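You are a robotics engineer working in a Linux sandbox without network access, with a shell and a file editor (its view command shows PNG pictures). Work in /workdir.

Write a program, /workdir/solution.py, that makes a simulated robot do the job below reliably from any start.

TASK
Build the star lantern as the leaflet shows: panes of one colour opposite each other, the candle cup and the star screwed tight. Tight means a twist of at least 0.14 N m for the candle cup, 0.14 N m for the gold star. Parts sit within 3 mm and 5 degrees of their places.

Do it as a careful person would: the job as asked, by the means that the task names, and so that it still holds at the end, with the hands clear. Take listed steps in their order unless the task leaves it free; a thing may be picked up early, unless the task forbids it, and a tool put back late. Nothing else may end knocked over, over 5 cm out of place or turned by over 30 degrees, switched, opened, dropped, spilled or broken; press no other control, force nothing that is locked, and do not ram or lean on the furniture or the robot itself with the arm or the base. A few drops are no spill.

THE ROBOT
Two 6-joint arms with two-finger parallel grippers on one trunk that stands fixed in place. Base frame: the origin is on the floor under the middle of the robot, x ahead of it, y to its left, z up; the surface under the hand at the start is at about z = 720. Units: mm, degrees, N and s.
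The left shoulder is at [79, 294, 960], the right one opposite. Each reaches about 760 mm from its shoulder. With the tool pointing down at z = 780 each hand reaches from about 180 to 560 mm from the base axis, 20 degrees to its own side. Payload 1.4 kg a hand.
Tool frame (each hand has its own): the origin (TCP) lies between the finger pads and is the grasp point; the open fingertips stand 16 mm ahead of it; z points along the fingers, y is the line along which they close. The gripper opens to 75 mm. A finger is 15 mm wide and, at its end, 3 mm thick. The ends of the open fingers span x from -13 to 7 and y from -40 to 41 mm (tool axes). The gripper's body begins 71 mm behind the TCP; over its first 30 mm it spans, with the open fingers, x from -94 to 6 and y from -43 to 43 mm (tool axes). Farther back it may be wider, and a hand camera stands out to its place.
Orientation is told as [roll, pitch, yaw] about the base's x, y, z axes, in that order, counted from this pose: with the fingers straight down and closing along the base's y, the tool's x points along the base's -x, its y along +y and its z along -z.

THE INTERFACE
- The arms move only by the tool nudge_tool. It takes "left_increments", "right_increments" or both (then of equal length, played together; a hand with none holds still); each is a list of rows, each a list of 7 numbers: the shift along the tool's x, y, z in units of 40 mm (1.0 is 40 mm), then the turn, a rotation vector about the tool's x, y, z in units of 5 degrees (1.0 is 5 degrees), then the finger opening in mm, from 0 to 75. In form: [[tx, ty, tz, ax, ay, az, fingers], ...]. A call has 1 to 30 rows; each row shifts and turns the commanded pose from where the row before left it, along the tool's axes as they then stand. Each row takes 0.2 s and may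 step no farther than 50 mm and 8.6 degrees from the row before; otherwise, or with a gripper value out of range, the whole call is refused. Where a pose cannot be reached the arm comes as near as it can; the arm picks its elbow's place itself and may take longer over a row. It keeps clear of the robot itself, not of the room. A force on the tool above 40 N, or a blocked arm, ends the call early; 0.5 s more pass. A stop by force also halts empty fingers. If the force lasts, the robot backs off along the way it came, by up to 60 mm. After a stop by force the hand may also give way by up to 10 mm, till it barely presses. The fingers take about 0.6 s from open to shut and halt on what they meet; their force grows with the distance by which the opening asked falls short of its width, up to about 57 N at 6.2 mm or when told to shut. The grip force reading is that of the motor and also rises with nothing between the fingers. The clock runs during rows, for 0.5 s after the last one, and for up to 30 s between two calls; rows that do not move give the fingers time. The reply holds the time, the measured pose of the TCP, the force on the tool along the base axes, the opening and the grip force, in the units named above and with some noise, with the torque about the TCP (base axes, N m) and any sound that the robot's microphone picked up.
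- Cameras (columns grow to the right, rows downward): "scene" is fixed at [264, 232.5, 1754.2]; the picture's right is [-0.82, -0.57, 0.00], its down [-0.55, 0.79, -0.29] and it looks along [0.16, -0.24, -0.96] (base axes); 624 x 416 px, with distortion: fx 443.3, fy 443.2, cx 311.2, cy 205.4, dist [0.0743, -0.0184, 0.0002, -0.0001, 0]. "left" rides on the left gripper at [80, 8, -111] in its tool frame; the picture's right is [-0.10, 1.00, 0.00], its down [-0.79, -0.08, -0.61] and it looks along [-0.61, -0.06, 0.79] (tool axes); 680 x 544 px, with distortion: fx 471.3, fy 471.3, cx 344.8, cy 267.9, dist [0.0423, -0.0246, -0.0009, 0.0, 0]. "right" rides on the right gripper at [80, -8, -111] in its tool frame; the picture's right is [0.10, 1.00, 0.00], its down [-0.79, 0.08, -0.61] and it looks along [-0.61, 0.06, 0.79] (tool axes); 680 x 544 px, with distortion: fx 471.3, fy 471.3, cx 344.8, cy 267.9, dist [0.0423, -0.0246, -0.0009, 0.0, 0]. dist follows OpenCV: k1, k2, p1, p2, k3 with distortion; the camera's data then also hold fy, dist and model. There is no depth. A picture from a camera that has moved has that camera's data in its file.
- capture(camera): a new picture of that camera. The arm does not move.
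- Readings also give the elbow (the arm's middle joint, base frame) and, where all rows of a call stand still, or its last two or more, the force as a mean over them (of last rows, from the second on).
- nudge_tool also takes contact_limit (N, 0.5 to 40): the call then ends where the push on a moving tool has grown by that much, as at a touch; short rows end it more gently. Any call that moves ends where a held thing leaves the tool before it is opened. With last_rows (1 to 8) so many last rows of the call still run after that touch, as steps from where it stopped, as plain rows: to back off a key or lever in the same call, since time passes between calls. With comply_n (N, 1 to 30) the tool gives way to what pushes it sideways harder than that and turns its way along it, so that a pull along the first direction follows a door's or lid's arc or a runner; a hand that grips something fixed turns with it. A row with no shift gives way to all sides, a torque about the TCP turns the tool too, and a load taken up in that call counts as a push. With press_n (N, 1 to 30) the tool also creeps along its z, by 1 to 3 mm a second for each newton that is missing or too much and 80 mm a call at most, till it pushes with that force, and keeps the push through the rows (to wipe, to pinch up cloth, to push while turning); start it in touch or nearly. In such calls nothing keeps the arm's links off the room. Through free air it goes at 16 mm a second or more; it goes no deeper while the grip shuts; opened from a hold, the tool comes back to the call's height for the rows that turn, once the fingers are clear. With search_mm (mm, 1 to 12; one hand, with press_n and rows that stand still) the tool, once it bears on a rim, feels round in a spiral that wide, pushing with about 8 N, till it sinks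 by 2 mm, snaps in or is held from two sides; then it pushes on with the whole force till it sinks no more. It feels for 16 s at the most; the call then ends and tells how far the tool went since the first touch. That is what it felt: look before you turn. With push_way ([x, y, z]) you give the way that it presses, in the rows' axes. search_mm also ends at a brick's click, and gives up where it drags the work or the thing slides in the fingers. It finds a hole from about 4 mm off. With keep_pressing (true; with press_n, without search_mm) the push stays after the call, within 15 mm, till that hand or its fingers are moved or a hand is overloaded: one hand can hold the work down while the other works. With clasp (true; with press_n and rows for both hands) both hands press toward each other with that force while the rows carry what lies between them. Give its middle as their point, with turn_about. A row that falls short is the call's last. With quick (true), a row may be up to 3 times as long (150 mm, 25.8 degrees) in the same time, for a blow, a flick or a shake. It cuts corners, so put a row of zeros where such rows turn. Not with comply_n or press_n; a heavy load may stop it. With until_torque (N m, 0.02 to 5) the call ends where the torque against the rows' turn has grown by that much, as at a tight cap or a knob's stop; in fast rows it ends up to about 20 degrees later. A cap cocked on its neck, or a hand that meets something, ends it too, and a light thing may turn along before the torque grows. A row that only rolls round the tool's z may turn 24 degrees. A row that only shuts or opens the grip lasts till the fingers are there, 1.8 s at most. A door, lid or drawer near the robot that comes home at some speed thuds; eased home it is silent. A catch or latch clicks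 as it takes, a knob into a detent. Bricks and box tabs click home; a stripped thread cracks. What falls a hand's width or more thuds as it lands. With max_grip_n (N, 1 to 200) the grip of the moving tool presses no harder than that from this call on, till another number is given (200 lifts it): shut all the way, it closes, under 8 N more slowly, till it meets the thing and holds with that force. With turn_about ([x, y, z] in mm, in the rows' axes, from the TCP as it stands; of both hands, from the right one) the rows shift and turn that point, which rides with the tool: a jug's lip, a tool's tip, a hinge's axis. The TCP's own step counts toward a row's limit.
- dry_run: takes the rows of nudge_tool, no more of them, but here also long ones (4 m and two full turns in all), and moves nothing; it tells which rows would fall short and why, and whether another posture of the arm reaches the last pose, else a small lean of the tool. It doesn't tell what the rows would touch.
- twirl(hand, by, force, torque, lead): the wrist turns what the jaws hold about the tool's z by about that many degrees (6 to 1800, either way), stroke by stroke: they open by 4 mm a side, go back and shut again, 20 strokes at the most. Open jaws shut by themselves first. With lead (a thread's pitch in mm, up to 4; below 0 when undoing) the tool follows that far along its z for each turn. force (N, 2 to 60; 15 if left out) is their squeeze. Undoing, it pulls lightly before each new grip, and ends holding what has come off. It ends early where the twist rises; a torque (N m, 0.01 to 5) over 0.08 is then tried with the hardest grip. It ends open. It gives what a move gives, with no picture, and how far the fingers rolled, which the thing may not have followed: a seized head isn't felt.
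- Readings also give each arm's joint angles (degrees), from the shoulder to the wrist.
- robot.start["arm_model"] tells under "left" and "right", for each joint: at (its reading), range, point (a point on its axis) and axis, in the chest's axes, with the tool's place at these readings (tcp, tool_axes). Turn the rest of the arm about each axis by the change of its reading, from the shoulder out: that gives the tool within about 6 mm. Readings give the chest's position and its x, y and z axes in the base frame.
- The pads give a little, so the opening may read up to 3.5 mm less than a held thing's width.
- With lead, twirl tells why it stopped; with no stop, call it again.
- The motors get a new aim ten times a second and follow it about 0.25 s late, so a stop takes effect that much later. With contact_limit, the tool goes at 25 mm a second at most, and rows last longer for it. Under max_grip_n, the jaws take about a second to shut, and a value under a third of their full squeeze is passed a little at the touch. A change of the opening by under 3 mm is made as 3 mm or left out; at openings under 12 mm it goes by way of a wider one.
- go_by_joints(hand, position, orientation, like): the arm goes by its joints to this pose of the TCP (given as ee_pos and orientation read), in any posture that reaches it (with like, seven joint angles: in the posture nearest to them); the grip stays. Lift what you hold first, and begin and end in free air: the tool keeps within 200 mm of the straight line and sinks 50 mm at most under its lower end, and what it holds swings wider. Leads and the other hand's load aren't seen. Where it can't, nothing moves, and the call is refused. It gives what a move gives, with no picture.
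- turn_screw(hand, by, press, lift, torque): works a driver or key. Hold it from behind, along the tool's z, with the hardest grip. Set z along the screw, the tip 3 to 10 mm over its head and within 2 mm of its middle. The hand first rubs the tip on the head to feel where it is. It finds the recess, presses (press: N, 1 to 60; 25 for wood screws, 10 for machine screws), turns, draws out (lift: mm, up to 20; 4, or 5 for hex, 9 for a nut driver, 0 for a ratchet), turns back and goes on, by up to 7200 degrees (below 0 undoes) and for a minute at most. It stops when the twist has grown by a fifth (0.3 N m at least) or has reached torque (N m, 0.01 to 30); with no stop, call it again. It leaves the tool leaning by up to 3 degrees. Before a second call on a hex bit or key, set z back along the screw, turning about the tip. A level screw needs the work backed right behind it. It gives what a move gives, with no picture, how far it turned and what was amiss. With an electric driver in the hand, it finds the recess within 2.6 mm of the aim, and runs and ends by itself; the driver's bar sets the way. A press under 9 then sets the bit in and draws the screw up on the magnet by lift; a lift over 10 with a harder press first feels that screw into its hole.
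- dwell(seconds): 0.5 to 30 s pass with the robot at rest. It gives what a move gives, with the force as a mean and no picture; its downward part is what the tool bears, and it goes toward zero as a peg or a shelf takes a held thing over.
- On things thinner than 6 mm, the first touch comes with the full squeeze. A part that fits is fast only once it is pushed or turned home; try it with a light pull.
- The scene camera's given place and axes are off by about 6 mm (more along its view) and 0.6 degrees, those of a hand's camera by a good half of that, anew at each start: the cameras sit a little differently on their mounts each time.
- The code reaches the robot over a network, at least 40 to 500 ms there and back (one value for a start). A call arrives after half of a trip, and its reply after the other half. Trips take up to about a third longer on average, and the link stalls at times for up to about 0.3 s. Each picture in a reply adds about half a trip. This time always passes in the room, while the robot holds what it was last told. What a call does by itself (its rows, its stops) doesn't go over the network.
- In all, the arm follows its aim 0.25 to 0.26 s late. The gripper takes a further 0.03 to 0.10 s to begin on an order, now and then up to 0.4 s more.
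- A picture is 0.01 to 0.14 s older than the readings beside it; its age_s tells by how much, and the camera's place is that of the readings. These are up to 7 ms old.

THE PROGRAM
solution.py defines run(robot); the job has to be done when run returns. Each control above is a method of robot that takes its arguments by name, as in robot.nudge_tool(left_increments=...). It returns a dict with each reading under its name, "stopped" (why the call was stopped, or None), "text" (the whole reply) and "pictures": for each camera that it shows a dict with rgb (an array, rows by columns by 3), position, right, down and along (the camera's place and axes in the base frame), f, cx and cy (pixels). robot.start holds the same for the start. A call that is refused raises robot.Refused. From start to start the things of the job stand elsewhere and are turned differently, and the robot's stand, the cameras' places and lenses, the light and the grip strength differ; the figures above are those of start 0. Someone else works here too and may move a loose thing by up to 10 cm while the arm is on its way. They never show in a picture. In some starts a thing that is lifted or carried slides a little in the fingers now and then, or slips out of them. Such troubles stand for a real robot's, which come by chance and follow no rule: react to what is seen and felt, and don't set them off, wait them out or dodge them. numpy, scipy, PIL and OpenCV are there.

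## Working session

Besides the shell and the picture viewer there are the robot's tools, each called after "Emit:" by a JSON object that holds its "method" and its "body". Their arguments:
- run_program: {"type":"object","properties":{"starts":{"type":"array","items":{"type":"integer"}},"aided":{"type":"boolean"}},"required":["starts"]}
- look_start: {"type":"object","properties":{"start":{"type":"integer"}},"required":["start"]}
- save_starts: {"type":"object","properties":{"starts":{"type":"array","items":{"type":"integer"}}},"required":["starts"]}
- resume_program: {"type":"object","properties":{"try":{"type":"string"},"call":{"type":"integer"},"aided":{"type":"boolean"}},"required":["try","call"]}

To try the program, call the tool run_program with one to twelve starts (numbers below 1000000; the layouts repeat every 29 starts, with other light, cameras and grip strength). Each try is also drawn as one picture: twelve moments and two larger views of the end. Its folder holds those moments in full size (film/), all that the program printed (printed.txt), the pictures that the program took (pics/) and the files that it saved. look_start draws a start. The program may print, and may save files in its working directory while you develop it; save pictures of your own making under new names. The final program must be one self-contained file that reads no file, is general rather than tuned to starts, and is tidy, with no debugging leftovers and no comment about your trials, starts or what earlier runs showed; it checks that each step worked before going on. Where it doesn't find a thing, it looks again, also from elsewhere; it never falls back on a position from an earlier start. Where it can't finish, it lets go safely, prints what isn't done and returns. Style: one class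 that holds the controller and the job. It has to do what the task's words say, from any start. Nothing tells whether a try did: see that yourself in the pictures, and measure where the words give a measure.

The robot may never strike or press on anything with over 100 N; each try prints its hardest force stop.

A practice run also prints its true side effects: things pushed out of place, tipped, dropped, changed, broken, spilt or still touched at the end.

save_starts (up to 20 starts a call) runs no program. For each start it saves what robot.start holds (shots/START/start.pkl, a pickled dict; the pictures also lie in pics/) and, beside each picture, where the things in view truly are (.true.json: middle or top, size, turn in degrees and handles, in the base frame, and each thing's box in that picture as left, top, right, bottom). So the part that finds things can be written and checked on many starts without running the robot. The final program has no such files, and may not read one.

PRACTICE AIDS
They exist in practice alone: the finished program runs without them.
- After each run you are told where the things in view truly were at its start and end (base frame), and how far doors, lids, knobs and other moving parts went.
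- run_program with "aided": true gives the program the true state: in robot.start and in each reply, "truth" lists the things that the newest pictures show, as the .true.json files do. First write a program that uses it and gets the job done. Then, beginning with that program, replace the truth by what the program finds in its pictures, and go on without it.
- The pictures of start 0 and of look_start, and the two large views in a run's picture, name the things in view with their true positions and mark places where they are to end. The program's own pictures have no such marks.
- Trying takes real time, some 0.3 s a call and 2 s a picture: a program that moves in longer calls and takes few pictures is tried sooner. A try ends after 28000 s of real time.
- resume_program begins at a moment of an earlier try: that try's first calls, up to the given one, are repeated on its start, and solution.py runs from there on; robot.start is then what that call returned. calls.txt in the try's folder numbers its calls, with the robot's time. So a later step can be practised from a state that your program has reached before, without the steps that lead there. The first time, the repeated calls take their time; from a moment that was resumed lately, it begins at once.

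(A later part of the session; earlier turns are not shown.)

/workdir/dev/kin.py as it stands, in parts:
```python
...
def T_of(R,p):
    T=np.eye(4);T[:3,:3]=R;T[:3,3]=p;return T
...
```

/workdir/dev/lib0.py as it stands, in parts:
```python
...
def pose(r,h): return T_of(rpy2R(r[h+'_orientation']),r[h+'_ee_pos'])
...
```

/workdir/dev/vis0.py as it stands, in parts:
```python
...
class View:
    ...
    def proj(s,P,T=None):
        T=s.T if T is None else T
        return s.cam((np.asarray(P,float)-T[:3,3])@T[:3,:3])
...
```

View /workdir/tmp/m.png

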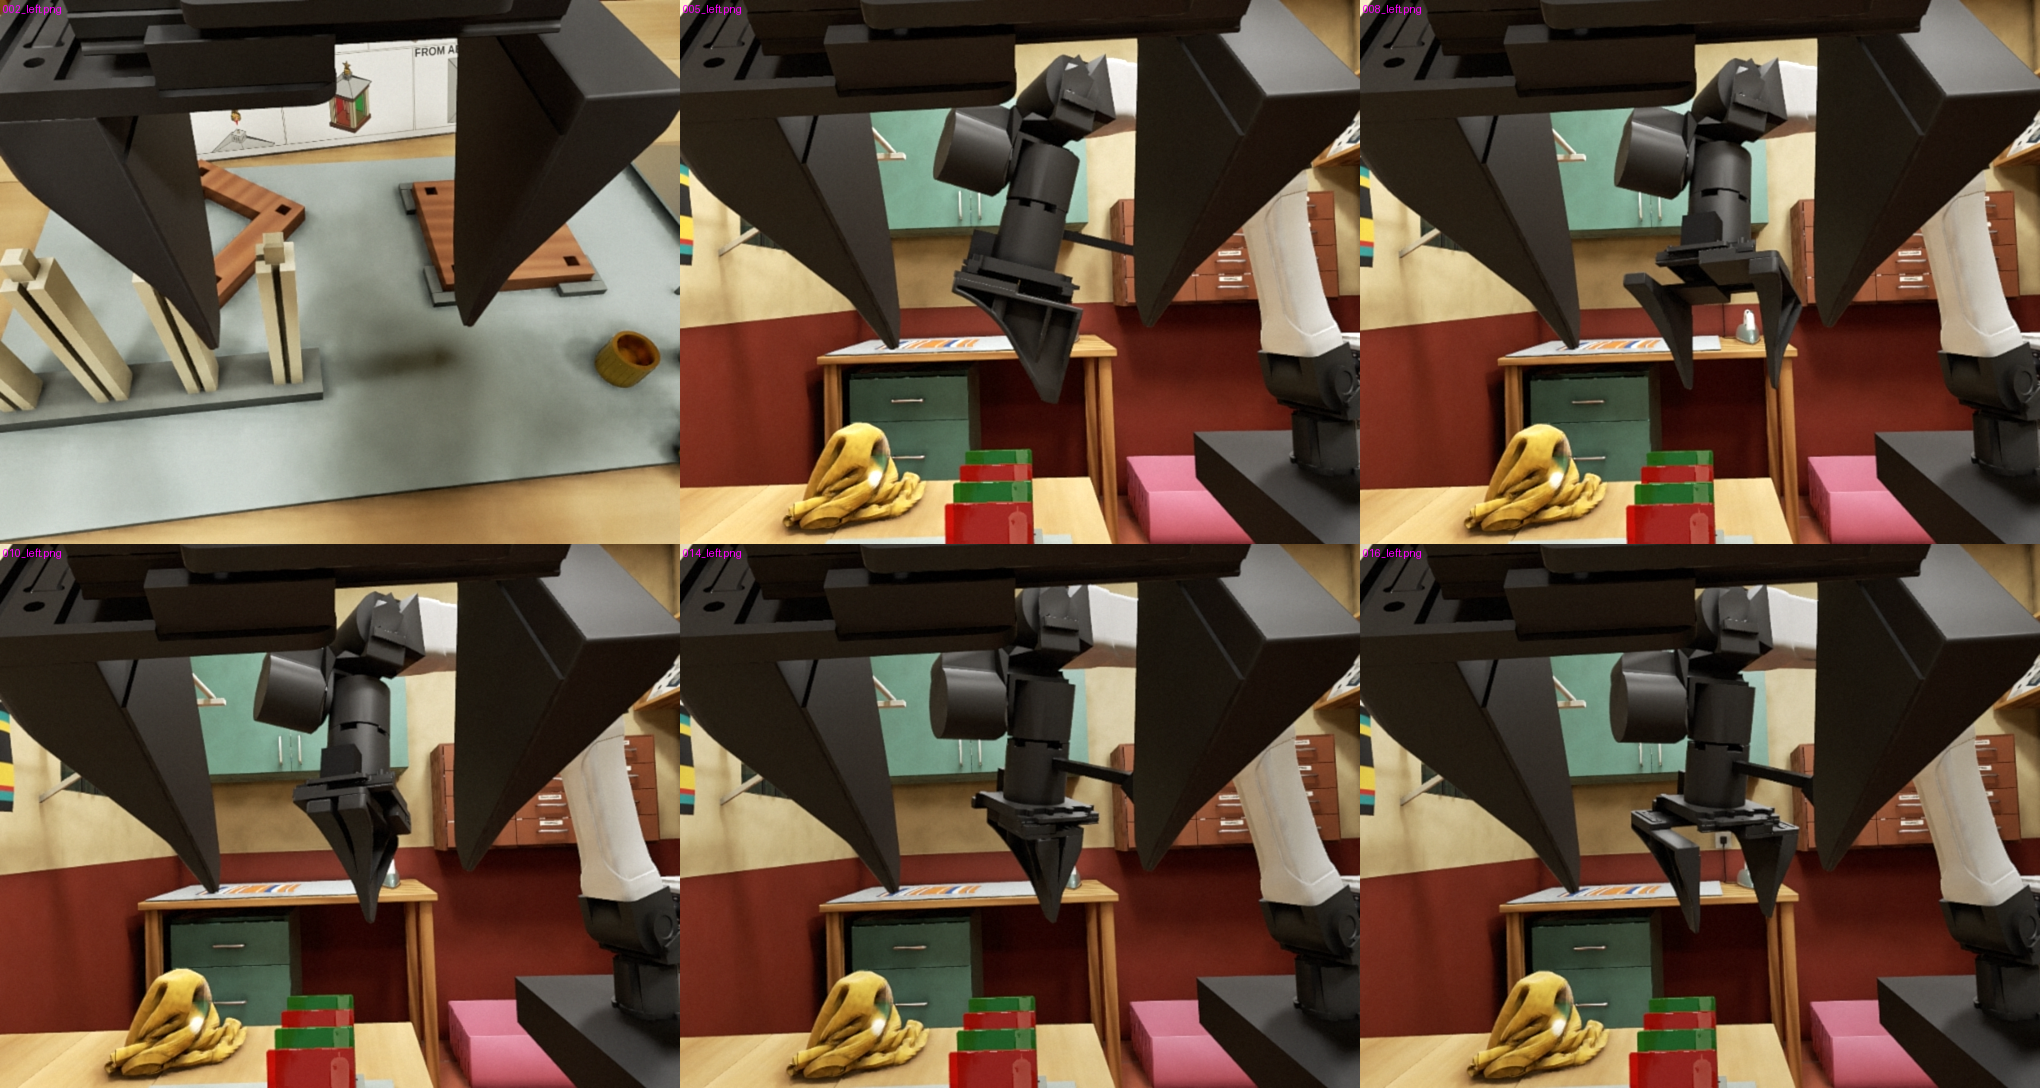

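```bash
cd /workdir/dev; python3 - <<'EOF'
import pickle,cv2,numpy as np
log=pickle.load(open('../runs/006_start0/log.pkl','rb'))
g=[d for d in log if d['tag'][0]=='g']
ims=[]
for i in (0,2,4,6,8,10):
    d=g[i];im=d['pictures'][d['cam']]['rgb'][150:,:,::-1].astype(float);im=(255*(im/255)**0.6).astype(np.uint8).copy()
    for x in range(0,680,50):
        for y in range(0,394,50): cv2.circle(im,(x,y),1,(255,0,255) if x%100 or (y+150)%100 else (0,255,0),-1)
    ims.append(im);print(d['tag'],d[d['cam']+'_gripper_width'])
cv2.imwrite('../tmp/m.png',np.vstack([np.hstack(ims[:3]),np.hstack(ims[3:])]))
EOF
```

```text
g75 75.1
g35 35.1
g0 0.0
g75 75.1
g35 35.1
g0 0.0
```

View /workdir/tmp/m.png

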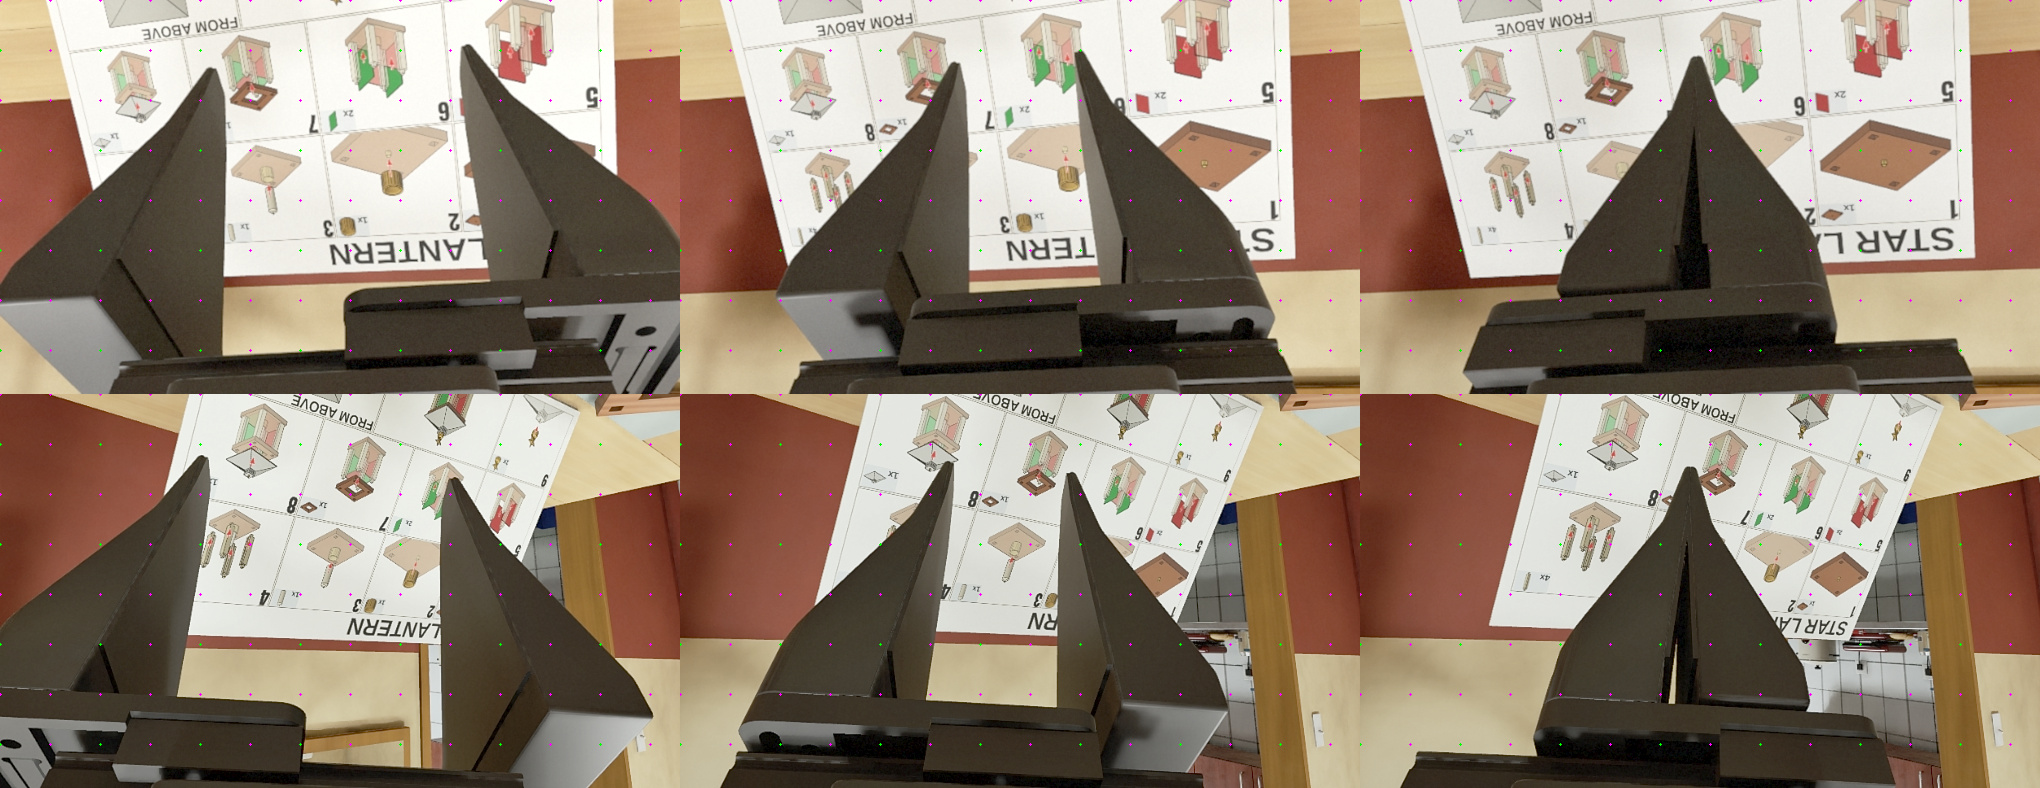

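```bash
cd /workdir/dev; cat > tri.py <<'EOF'
exec(open('kin.py').read());exec(open('lib0.py').read());exec(open('vis0.py').read())
from scipy.optimize import least_squares
log=pickle.load(open('../runs/006_start0/log.pkl','rb'))
g=[d for d in log if d['tag'][0]=='g']
def toolview(d,h):
    v=View(d['pictures'][h]);v.T=np.linalg.inv(pose(d,h))@v.T;return v
Ms={}
for h in('left','right'):
    L=[toolview(pickle.load(open(f'../shots/{s}/start.pkl','rb')),h).T for s in range(29)]
    Ms[h]=T_of(Rot.from_matrix([T[:3,:3] for T in L]).mean().as_matrix(),np.mean([T[:3,3] for T in L],0));print(h,Ms[h])
vs=[];cam=[]
for d in g[:5]+g[6:11]:
    v=View(d['pictures'][d['cam']]);v.T=Ms[d['cam']].copy();v.w=d[d['cam']+'_gripper_width'];v.h=d['cam'];v.id=int(v.h=='right');vs.append(v)
for s in range(1,29):
    st=pickle.load(open(f'../shots/{s}/start.pkl','rb'))
    for h in('left','right'):
        v=View(st['pictures'][h]);v.T=Ms[h].copy();v.w=75.1;v.h=h;v.id=2*s+(h=='right');vs.append(v)
def tri(s,obs):
    f=lambda P:np.concatenate([vs[0].proj(P+[0,s*w/2,0])-np.array(u) for w,u in obs])
    r=least_squares(f,[0,0,0.]);return r.x*[1,s,1]
for nm,s,obs in [('tip',-1,[(75,(212,218)),(35,(277,212)),(0,(334,207))]),('knee',-1,[(75,(168,282)),(35,(240,275)),(0,(305,270))]),
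  ('hip',-1,[(75,(10,420)),(35,(108,410)),(0,(205,403))]),('base',-1,[(75,(0,452)),(35,(97,443)),(0,(197,440))]),
  ('step',-1,[(75,(118,409)),(35,(221,402)),(0,(314,395))]),('step',1,[(75,(556,381)),(35,(444,388)),(0,(346,394))]),
  ('far1',-1,[(75,(225,275)),(35,(289,270))]),('far2',-1,[(75,(223,440)),(35,(289,434))]),
  ('bar',1,[(75,(346,452)),(35,(232,460)),(0,(128,466))]),('bar2',1,[(35,(572,428)),(0,(462,433))])]:
    print(nm,tri(s,obs))
pickle.dump((Ms,[(v.rgb,v.w,v.h,v.id) for v in vs]),open('../tmp/fing.pkl','wb'))
EOF
python3 tri.py
```

```text
left [[  -0.1    -0.79   -0.61   80.39]
 [   1.     -0.08   -0.06    7.91]
 [   0.     -0.61    0.79 -110.43]
 [   0.      0.      0.      1.  ]]
right [[   0.1    -0.79   -0.61   80.36]
 [   1.      0.08    0.06   -7.84]
 [   0.     -0.61    0.79 -109.88]
 [   0.      0.      0.      1.  ]]
tip [ 8.43  2.38 13.23]
knee [  3.95  10.35 -10.98]
hip [  9.08  25.57 -56.16]
base [  4.96  27.31 -60.52]
step [  8.48   4.96 -55.31]
step [  9.3    1.29 -55.94]
far1 [-6.76  0.37  3.81]
far2 [-42.93   3.34 -29.47]
bar [  7.54 -36.35 -66.59]
bar2 [  9.59  20.34 -65.39]
```

```bash
cd /workdir && ls -la . dev tmp runs && cat dev/kin.py dev/lib0.py
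```

```text
.:
total 44
drwxr-xr-x  8 agent agent 4096 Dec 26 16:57 .
drwxr-xr-x 22 root  root  4096 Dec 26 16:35 ..
drwxr-xr-x  2 agent agent 4096 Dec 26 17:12 dev
drwxr-xr-x  2 agent agent 4096 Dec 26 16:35 pics
drwxr-xr-x  8 agent agent 4096 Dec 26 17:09 runs
drwxr-xr-x 31 agent agent 4096 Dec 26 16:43 shots
-rw-r--r--  1 agent agent 5063 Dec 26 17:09 solution.py
drwxr-xr-x  3 agent agent 4096 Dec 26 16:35 start0
drwxr-xr-x  2 agent agent 4096 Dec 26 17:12 tmp

dev:
total 76
drwxr-xr-x 2 agent agent 4096 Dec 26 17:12 .
drwxr-xr-x 8 agent agent 4096 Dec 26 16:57 ..
-rw-r--r-- 1 agent agent  892 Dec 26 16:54 chk1.py
-rw-r--r-- 1 agent agent 1427 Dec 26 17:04 chk2.py
-rw-r--r-- 1 agent agent  465 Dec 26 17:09 chk3.py
-rw-r--r-- 1 agent agent  455 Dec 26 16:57 crop.py
-rw-r--r-- 1 agent agent 2152 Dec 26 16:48 ex1.py
-rw-r--r-- 1 agent agent 1428 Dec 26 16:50 ex2.py
-rw-r--r-- 1 agent agent 1794 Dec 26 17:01 ex3.py
-rw-r--r-- 1 agent agent 1293 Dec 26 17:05 ex4.py
-rw-r--r-- 1 agent agent  617 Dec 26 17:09 ex5.py
-rw-r--r-- 1 agent agent 1825 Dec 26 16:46 kin.py
-rw-r--r-- 1 agent agent 2621 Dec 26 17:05 lib0.py
-rw-r--r-- 1 agent agent 4875 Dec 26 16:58 meas.py
-rw-r--r-- 1 agent agent 1398 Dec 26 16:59 meas2.py
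-rw-r--r-- 1 agent agent  598 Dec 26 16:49 mont.py
-rw-r--r-- 1 agent agent 1764 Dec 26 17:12 tri.py
-rw-r--r-- 1 agent agent 2773 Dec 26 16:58 vis0.py

runs:
total 32
drwxr-xr-x 8 agent agent 4096 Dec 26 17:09 .
drwxr-xr-x 8 agent agent 4096 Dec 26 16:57 ..
drwxr-xr-x 4 agent agent 4096 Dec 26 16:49 003_start0
drwxr-xr-x 4 agent agent 4096 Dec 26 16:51 004_start0
drwxr-xr-x 4 agent agent 4096 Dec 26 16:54 005_start0
drwxr-xr-x 4 agent agent 4096 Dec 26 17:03 006_start0
drwxr-xr-x 4 agent agent 4096 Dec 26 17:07 007_start0
drwxr-xr-x 4 agent agent 4096 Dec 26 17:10 008_start0

tmp:
total 100568
drwxr-xr-x 2 agent agent     4096 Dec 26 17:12 .
drwxr-xr-x 8 agent agent     4096 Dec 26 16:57 ..
-rw-r--r-- 1 agent agent     5402 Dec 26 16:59 T.pkl
-rw-r--r-- 1 agent agent     5402 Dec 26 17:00 T2.pkl
-rw-r--r-- 1 agent agent   516799 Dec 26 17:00 d00.png
-rw-r--r-- 1 agent agent   527205 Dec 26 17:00 d01.png
-rw-r--r-- 1 agent agent   490337 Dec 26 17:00 d02.png
-rw-r--r-- 1 agent agent   486043 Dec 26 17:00 d03.png
-rw-r--r-- 1 agent agent   491596 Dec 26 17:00 d04.png
-rw-r--r-- 1 agent agent   478564 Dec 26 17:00 d05.png
-rw-r--r-- 1 agent agent   481417 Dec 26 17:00 d06.png
-rw-r--r-- 1 agent agent   502854 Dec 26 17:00 d07.png
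-rw-r--r-- 1 agent agent   522868 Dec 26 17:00 d08.png
-rw-r--r-- 1 agent agent   495651 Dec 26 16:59 d09.png
-rw-r--r-- 1 agent agent   495589 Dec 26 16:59 d10.png
-rw-r--r-- 1 agent agent   527477 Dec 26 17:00 d11.png
-rw-r--r-- 1 agent agent   523516 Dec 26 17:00 d12.png
-rw-r--r-- 1 agent agent   507759 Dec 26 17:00 d13.png
-rw-r--r-- 1 agent agent   486644 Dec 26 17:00 d14.png
-rw-r--r-- 1 agent agent   532712 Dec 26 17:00 d15.png
-rw-r--r-- 1 agent agent   532052 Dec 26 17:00 d16.png
-rw-r--r-- 1 agent agent   532477 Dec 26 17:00 d17.png
-rw-r--r-- 1 agent agent   541495 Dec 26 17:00 d18.png
-rw-r--r-- 1 agent agent   496436 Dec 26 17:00 d19.png
-rw-r--r-- 1 agent agent   437921 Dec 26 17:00 d20.png
-rw-r--r-- 1 agent agent   438544 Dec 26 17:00 d21.png
-rw-r--r-- 1 agent agent   441949 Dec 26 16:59 d22.png
-rw-r--r-- 1 agent agent   425762 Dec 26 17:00 d23.png
-rw-r--r-- 1 agent agent   452065 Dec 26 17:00 d24.png
-rw-r--r-- 1 agent agent   424637 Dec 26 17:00 d25.png
-rw-r--r-- 1 agent agent   423747 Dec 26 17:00 d26.png
-rw-r--r-- 1 agent agent   396378 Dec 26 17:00 d27.png
-rw-r--r-- 1 agent agent   451827 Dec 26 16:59 d28.png
-rw-r--r-- 1 agent agent   460673 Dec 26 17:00 d29.png
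-rw-r--r-- 1 agent agent   454862 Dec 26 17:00 d30.png
-rw-r--r-- 1 agent agent   423773 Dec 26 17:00 d31.png
-rw-r--r-- 1 agent agent   426725 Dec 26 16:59 d32.png
-rw-r--r-- 1 agent agent    51813 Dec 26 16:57 f_left.png
-rw-r--r-- 1 agent agent    63716 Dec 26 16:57 f_right.png
-rw-r--r-- 1 agent agent 73249906 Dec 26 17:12 fing.pkl
-rw-r--r-- 1 agent agent  2264545 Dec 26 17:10 m.png
-rw-r--r-- 1 agent agent   158903 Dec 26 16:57 m2.png
-rw-r--r-- 1 agent agent  3431088 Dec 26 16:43 scenes0.png
-rw-r--r-- 1 agent agent  3556953 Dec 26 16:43 scenes1.png
-rw-r--r-- 1 agent agent  3471185 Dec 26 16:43 scenes2.png
-rw-r--r-- 1 agent agent   805166 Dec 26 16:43 scenes3.png
import numpy as np
from scipy.spatial.transform import Rotation as Rot
R0=np.diag([-1.,1,-1])
def T_of(R,p):
    T=np.eye(4);T[:3,:3]=R;T[:3,3]=p;return T
def rv(v): return Rot.from_rotvec(np.asarray(v,float)).as_matrix()
def rpy2R(o): return Rot.from_euler('xyz',o,degrees=True).as_matrix()@R0
def R2rpy(R): return Rot.from_matrix(R@R0).as_euler('xyz',degrees=True)
def tool(p,yaw=0,tilt=0,side=0):
    R=Rot.from_euler('ZYX',[yaw,-tilt,side],degrees=True).as_matrix()@R0
    return T_of(R,p)
class Arm:
    def __init__(s,start,h):
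        m=start['arm_model'][h]; k=[0,1,3,4,5,6]
        C=np.array(start['chest position'])
        s.at=np.array(m['at'])[k]; s.rng=np.array(m['range'])[k]
        s.pt=np.array(m['point'])[k]+C; s.ax=np.array(m['axis'])[k]; s.ax/=np.linalg.norm(s.ax,axis=1)[:,None]
        U,_,V=np.linalg.svd(np.array(m['tool_axes']).T)
        s.M=T_of(U@V,np.array(m['tcp'])+C)
    def fk(s,q,jac=False):
        T=np.eye(4);P=[];A=[]
        for i in range(6):
            P.append(T[:3,:3]@s.pt[i]+T[:3,3]);A.append(T[:3,:3]@s.ax[i])
            R=rv(s.ax[i]*np.radians(q[i]-s.at[i])); T=T@T_of(R,s.pt[i]-R@s.pt[i])
        T=T@s.M
        if not jac: return T
        P=np.array(P);A=np.array(A)
        return T,np.vstack([np.cross(A,T[:3,3]-P).T,A.T])
    def ik(s,T,q0=None,margin=1.0):
        q=np.array(s.at if q0 is None else q0,float)
        W=np.array([1,1,1,200,200,200.])
        for it in range(100):
            F,J=s.fk(q,True)
            e=np.r_[T[:3,3]-F[:3,3],Rot.from_matrix(T[:3,:3]@F[:3,:3].T).as_rotvec()]*W
            if np.linalg.norm(e)<0.02: break
            J=J*W[:,None]
            d=np.degrees(np.linalg.solve(J.T@J+30*np.eye(6),J.T@e)); d*=min(1,15/np.abs(d).max())
            q=np.clip(q+d,s.rng[:,0]+margin,s.rng[:,1]-margin)
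        return q,np.linalg.norm(e)
np.set_printoptions(precision=2,suppress=True,linewidth=200)
import pickle
def pose(r,h): return T_of(rpy2R(r[h+'_orientation']),r[h+'_ee_pos'])
def row(P,Q,g):
    D=np.linalg.inv(P)@Q
    return [*map(float,D[:3,3]/40),*map(float,Rot.from_matrix(D[:3,:3]).as_rotvec(degrees=True)/5),float(g)]
def rows_to(T0,T1,g,step=30,ang=6):
    w=Rot.from_matrix(T1[:3,:3]@T0[:3,:3].T).as_rotvec(); d=T1[:3,3]-T0[:3,3]
    n=int(max(1,np.ceil(np.linalg.norm(d)/step),np.ceil(np.degrees(np.linalg.norm(w))/ang)))
    rows=[];P=T0
    for i in range(1,n+1):
        Q=T_of(rv(w*i/n)@T0[:3,:3],T0[:3,3]+d*i/n)
        rows.append(row(P,Q,g));P=Q
    return rows
def err(P,T): return np.r_[P[:3,3]-T[:3,3],Rot.from_matrix(P[:3,:3]@T[:3,:3].T).as_rotvec(degrees=True)]
class X:
    def __init__(s,robot):
        s.r=robot;s.cmd={h:pose(robot.start,h) for h in('left','right')};s.arm={h:Arm(robot.start,h) for h in s.cmd}
        s.g={'left':75,'right':75};s.log=[];s.last=robot.start
    def q(s,h): return np.array(s.last[h+'_joint angles'])[[0,1,3,4,5,6]]
    def send(s,h,rows,**k):
        while rows:
            s.last=s.r.nudge_tool(**{h+'_increments':rows[:30]},**k); rows=rows[30:]
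        return s.last
    def show(s,h,tag=''):
        r=s.last;print(tag,h,'cmd',s.cmd[h][:3,3],'err',err(pose(r,h),s.cmd[h]),r['stopped'],r['time'],r[h+'_wrist_force'],r[h+'_gripper_width'],r[h+'_grip_force'])
    def goj(s,h,T,still=2):
        A=s.arm[h];q0,e0=A.ik(s.cmd[h],s.q(h));q1,e=A.ik(T,q0)
        if e>0.1: print('UNREACHABLE',T[:3,3],e,q1);return False
        n=int(np.ceil(max(np.abs(q1-q0).max()/4,np.linalg.norm(T[:3,3]-s.cmd[h][:3,3])/25,1)))
        P=s.cmd[h];rows=[]
        for i in range(1,n+1):
            Q=A.fk(q0+(q1-q0)*i/n) if i<n else T
            rows+=rows_to(P,Q,s.g[h],45,8);P=Q
        s.send(h,rows+[[0,0,0,0,0,0,s.g[h]]]*still);s.cmd[h]=T;s.show(h);return True
    def gol(s,h,T,still=2,step=20,ang=5,**k):
        s.send(h,rows_to(s.cmd[h],T,s.g[h],step,ang)+[[0,0,0,0,0,0,s.g[h]]]*still,**k);s.cmd[h]=T;s.show(h)
    def pic(s,c):
        r=s.r.capture(camera=c)
        d={k:v for k,v in s.last.items() if k!='text'};d.update(r);d['cam']=c;d['cmd']=dict(s.cmd);s.log.append(d);return r
    def save(s): pickle.dump(s.log,open('log.pkl','wb'))
def qest(A,r,h):
    q=np.array(r[h+'_joint angles'],float)[[0,1,3,4,5,6]];q0=q.copy();P=pose(r,h)
    for _ in range(2):
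        F,J=A.fk(q,True);J=np.radians(J);J[3:]=np.degrees(J[3:])
        e=err(P,F);w=np.array([1/.1]*3+[1/.05]*3)
        q=q+np.linalg.lstsq(np.vstack([J*w[:,None],np.eye(6)/0.04]),np.r_[e*w,(q0-q)/0.04],rcond=None)[0]
    return q
```

```bash
cd /workdir && cat dev/vis0.py dev/meas.py; ls start0/pics shots/0 shots/0/pics
```

```text
import cv2
class View:
    def __init__(s,pic):
        s.rgb=pic['rgb'];s.f=np.array([pic['f'],pic.get('fy',pic['f'])]);s.c=np.array([pic['cx'],pic['cy']]);s.k=np.array(pic['dist'])
        U,_,V=np.linalg.svd(np.array([pic['right'],pic['down'],pic['along']]).T)
        s.T=T_of(U@V,pic['position']);s.T0=s.T.copy()
        s.im=s.rgb.astype(np.float32)
        s.H,s.W=s.rgb.shape[:2];s.mask=np.zeros((s.H,s.W),bool)
    def cam(s,Pc):
        z=np.maximum(Pc[...,2],1.0);x=Pc[...,0]/z;y=Pc[...,1]/z;r2=np.minimum(x*x+y*y,2.0);k=s.k
        g=1+r2*(k[0]+r2*k[1])
        return np.stack([x*g+2*k[2]*x*y+k[3]*(r2+2*x*x),y*g+k[2]*(r2+2*y*y)+2*k[3]*x*y],-1)*s.f+s.c
    def proj(s,P,T=None):
        T=s.T if T is None else T
        return s.cam((np.asarray(P,float)-T[:3,3])@T[:3,:3])
    def ray(s,uv):
        K=np.array([[s.f[0],0,s.c[0]],[0,s.f[1],s.c[1]],[0,0,1]])
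        xy=cv2.undistortPoints(np.asarray(uv,float).reshape(-1,1,2),K,s.k).reshape(-1,2)
        d=np.c_[xy,np.ones(len(xy))]@s.T[:3,:3].T
        return d/np.linalg.norm(d,axis=1)[:,None]
    def onz(s,uv,z):
        d=s.ray(uv);return s.T[:3,3]+d*((z-s.T[2,3])/d[:,2])[:,None]
def box_edges(lo,hi,bottom=True,top=True,vert=True):
    x0,y0,z0=lo;x1,y1,z1=hi;c=[(x0,y0),(x1,y0),(x1,y1),(x0,y1)];E=[]
    for i in range(4):
        a,b=c[i],c[(i+1)%4]
        if top:E.append([(*a,z1),(*b,z1)])
        if bottom:E.append([(*a,z0),(*b,z0)])
        if vert:E.append([(*a,z0),(*a,z1)])
    return E
def hidden(P,eye,boxes,eps=0.4):
    out=np.zeros(len(P),bool);d=eye-P
    d=np.where(np.abs(d)<1e-9,1e-9,d)
    for lo,hi in boxes:
        t0=(np.array(lo)+eps-P)/d;t1=(np.array(hi)-eps-P)/d
        a=np.minimum(t0,t1).max(1);b=np.maximum(t0,t1).min(1)
        out|=(a<b)&(b>0)&(a<1)
    return out
def profiles(v,uv,n,R,wid=2):
    t=np.arange(-R-1,R+1.01,0.5);tg=np.c_[-n[:,1],n[:,0]];acc=0
    for o in np.arange(-wid,wid+0.1,1.0):
        M=(uv+o*tg)[:,None,:]+t[None,:,None]*n[:,None,:]
        acc=acc+cv2.remap(v.im,M[...,0].astype(np.float32),M[...,1].astype(np.float32),cv2.INTER_LINEAR,borderMode=cv2.BORDER_REPLICATE)
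    acc/=2*wid+1
    g=acc[:,4:]-acc[:,:-4]
    return t[2:-2],np.linalg.norm(g,axis=2)/(np.linalg.norm(acc[:,2:-2],axis=2)+60)
def perturb(T,d): return T@T_of(rv(np.radians(d[3:6])),d[:3])
def draw(v,E,boxes,name,sc=2,T=None):
    im=cv2.resize(v.rgb[...,::-1],None,fx=sc,fy=sc,interpolation=cv2.INTER_CUBIC)
    E=np.array(E,float)
    P=np.concatenate([a+np.linspace(0,1,int(np.linalg.norm(b-a)/1.5)+2)[:,None]*(b-a) for a,b in E])
    P=P[~hidden(P,v.T[:3,3],boxes)&((P-v.T[:3,3])@v.T[:3,2]>20)]
    for u in (v.proj(P)+0.5)*sc-0.5:
        if 0<=u[0]<im.shape[1]-1 and 0<=u[1]<im.shape[0]-1: im[int(round(u[1])),int(round(u[0]))]=(255,0,255)
    cv2.imwrite(name,im)
exec(open('kin.py').read());exec(open('lib0.py').read());exec(open('vis0.py').read())
from scipy.optimize import least_squares
log=pickle.load(open('../runs/005_start0/log.pkl','rb'))
V=[View(d['pictures'][d['cam']]) for d in log]
for v,d in zip(V,log):
    if d['cam']!='scene':
        m=cv2.imread(f"../tmp/f_{d['cam']}.png",0)>110;m[440:]|=True;m[470:,235:345]=False if d['cam']=='left' else m[470:,235:345]
        v.mask=cv2.dilate(m.astype(np.uint8),np.ones((25,25),np.uint8))>0
B=np.array([560,10,729.])
p0=dict(h=18,ho=50,hw=5.5,b1=66,b2=76,bl=30,bh=10,rx0=-150,rx1=-110,ry0=180,ry1=400,rh=12,sh=144,pw=10,gw=2,tw=5,qx0=-175,qx1=-65,qy0=-403,qy1=-207,qh=20,bx0=-215,bx1=125,by=420)
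def model(p):
    E=box_edges((-65,-65,0),(65,65,p['h']),bottom=False);X=[((-65,-65,0),(65,65,p['h']))]
    for sx in(-1,1):
        for sy in(-1,1):
            E+=box_edges((sx*p['ho']-p['hw'],sy*p['ho']-p['hw'],0),(sx*p['ho']+p['hw'],sy*p['ho']+p['hw'],p['h']),False,True,False)
            a,b,l=p['b1'],p['b2'],p['bl']
            poly=np.array([(b,b),(b,b-l),(a,b-l),(a,a),(b-l,a),(b-l,b)])*(sx,sy)
            for i in (0,1,4,5):
                E.append([(*poly[i],p['bh']),(*poly[(i+1)%6],p['bh'])])
            for q in ((poly[0],poly[2]),(poly[0],poly[4])):
                X.append(((*np.minimum(*q),0),(*np.maximum(*q),p['bh'])))
    for b in (((p['rx0'],p['ry0'],0),(p['rx1'],p['ry1'],p['rh'])),((p['qx0'],p['qy0'],0),(p['qx1'],p['qy1'],p['qh']))):
        E+=box_edges(*b,bottom=False);X.append(b)
    E+=box_edges((p['bx0'],-p['by'],-9),(p['bx1'],p['by'],0),False,True,False)
    for i in range(4):
        x,y=-130,200+60*i;w=p['pw']
        b=((x-w,y-w,p['rh']),(x+w,y+w,p['sh']));E+=box_edges(*b,bottom=False);X.append(b)
        E+=[[(x-w,y+s*p['gw'],p['rh']),(x-w,y+s*p['gw'],p['sh'])] for s in(-1,1)]+[[(x+s*p['gw'],y+w,p['rh']),(x+s*p['gw'],y+w,p['sh'])] for s in(-1,1)]
        w=p['tw'];b=((x-w,y-w,p['sh']),(x+w,y+w,155));E+=box_edges(*b,bottom=False,top=False);X.append(b)
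    return np.array(E,float)+B,[(np.array(a)+B,np.array(b)+B) for a,b in X]
def samples(v,E,X,sp=5):
    I=[];U=[]
    for i,(a,b) in enumerate(E):
        if max((a-v.T[:3,3])@v.T[:3,2],(b-v.T[:3,3])@v.T[:3,2])<30: continue
        n=int(np.clip(np.linalg.norm(np.diff(v.proj([a,b]),axis=0))/sp,2,80));I+=[i]*n;U+=list((np.arange(n)+0.7)/(n+0.4))
    I=np.array(I);U=np.array(U);P=E[I,0]+U[:,None]*(E[I,1]-E[I,0]);uv=v.proj(P)
    ok=~hidden(P,v.T[:3,3],X)&((P-v.T[:3,3])@v.T[:3,2]>30)&(uv>5).all(1)&(uv<[v.W-6,v.H-6]).all(1)
    ok[ok]&=~v.mask[uv[ok,1].astype(int),uv[ok,0].astype(int)]
    I,U,P,uv=I[ok],U[ok],P[ok],uv[ok]
    d=E[I,1]-E[I,0];d/=np.linalg.norm(d,axis=1)[:,None];t=v.proj(P+d)-uv;t/=np.linalg.norm(t,axis=1)[:,None]
    return I,U,P,uv,np.c_[-t[:,1],t[:,0]]
def match(v,uv,n,sig):
    t,r=profiles(v,uv,n,int(3*sig+2))
    pk=(r[:,1:-1]>r[:,:-2])&(r[:,1:-1]>=r[:,2:])
    sc=np.minimum(r[:,1:-1],0.25)*pk*np.exp(-t[1:-1]**2/2/sig**2);j=sc.argmax(1)+1;k=np.arange(len(j))
    a,b,c=r[k,j-1],r[k,j],r[k,j+1]
    return t[j]+0.25*(a-c)/np.minimum(a-2*b+c,-1e-9).clip(None,-1e-6).astype(float).clip(-10,-1e-6)*pk[k,j-1],np.clip(sc.max(1)/0.08,0,1)
def coarse(v,E,X,R=60):
    I,U,P,uv,n=samples(v,E,X)
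    if len(P)<20: return
    g=cv2.GaussianBlur(v.im,(0,0),1.2);gx=cv2.Sobel(g,-1,1,0)/8;gy=cv2.Sobel(g,-1,0,1)/8;nm=np.linalg.norm(g,axis=2)+60
    maps=[]
    for k in range(12):
        a=k*np.pi/12;al=np.linalg.norm(gx*np.cos(a)+gy*np.sin(a),axis=2)/nm;ac=np.linalg.norm(-gx*np.sin(a)+gy*np.cos(a),axis=2)/nm
        m=np.clip((al-1.5*ac)/0.04,0,1)*~v.mask
        maps.append(np.pad(cv2.GaussianBlur(cv2.dilate(m.astype(np.float32),np.ones((3,3))),(0,0),1.5),R+100))
    best=(-1,)
    for ro in np.arange(-6,6.1,1.5):
        T=perturb(v.T,[0,0,0,0,0,ro]);u=np.round(v.proj(P,T)).astype(int)+100;o=np.round((np.arctan2(n[:,1],n[:,0])-np.radians(ro))/np.pi*12).astype(int)%12
        S=sum(maps[k][y:y+2*R+1,x:x+2*R+1] for (x,y),k in zip(u,o))
        j=np.unravel_index(S.argmax(),S.shape)
        if S[j]>best[0]: best=(S[j],T,np.array([j[1]-R,j[0]-R]))
    _,T,sh=best;tg=v.proj(P,T)+sh
    r=least_squares(lambda d:np.r_[(v.proj(P,perturb(T,d))-tg).ravel(),d[:3]*3],np.zeros(6));v.T=perturb(T,r.x)
def refine(v,E,X,sigs=(6,4,3,2,1.5,1)):
    for sig in sigs:
        I,U,P,uv,n=samples(v,E,X)
        if len(P)<20: return 0,0
        t,w=match(v,uv,n,sig)
        f=lambda d:np.r_[(((v.proj(P,perturb(v.T,d))-uv)*n).sum(1)-t)*w,(perturb(v.T,d)[:3,3]-v.T0[:3,3])*0.02]
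        r=least_squares(f,np.zeros(6),loss='cauchy',f_scale=sig/2);v.T=perturb(v.T,r.x)
    return len(P),np.mean((np.abs(r.fun[:-3])<0.7)&(w>0.5))
if __name__=='__main__':
    E,X=model(p0)
    for i,v in enumerate(V):
        coarse(v,E,X);q=refine(v,E,X);print(i,q,err(v.T,v.T0))
        draw(v,E,X,f'../tmp/d{i:02d}.png',1)
    pickle.dump([v.T for v in V],open('../tmp/T.pkl','wb'))
shots/0:
pics
start.pkl

shots/0/pics:
000_left.json
000_left.png
000_left.true.json
000_right.json
000_right.png
000_right.true.json
000_scene.json
000_scene.png
000_scene.true.json

start0/pics:
000_left.json
000_left.png
000_right.json
000_right.png
000_scene.json
000_scene.png
```

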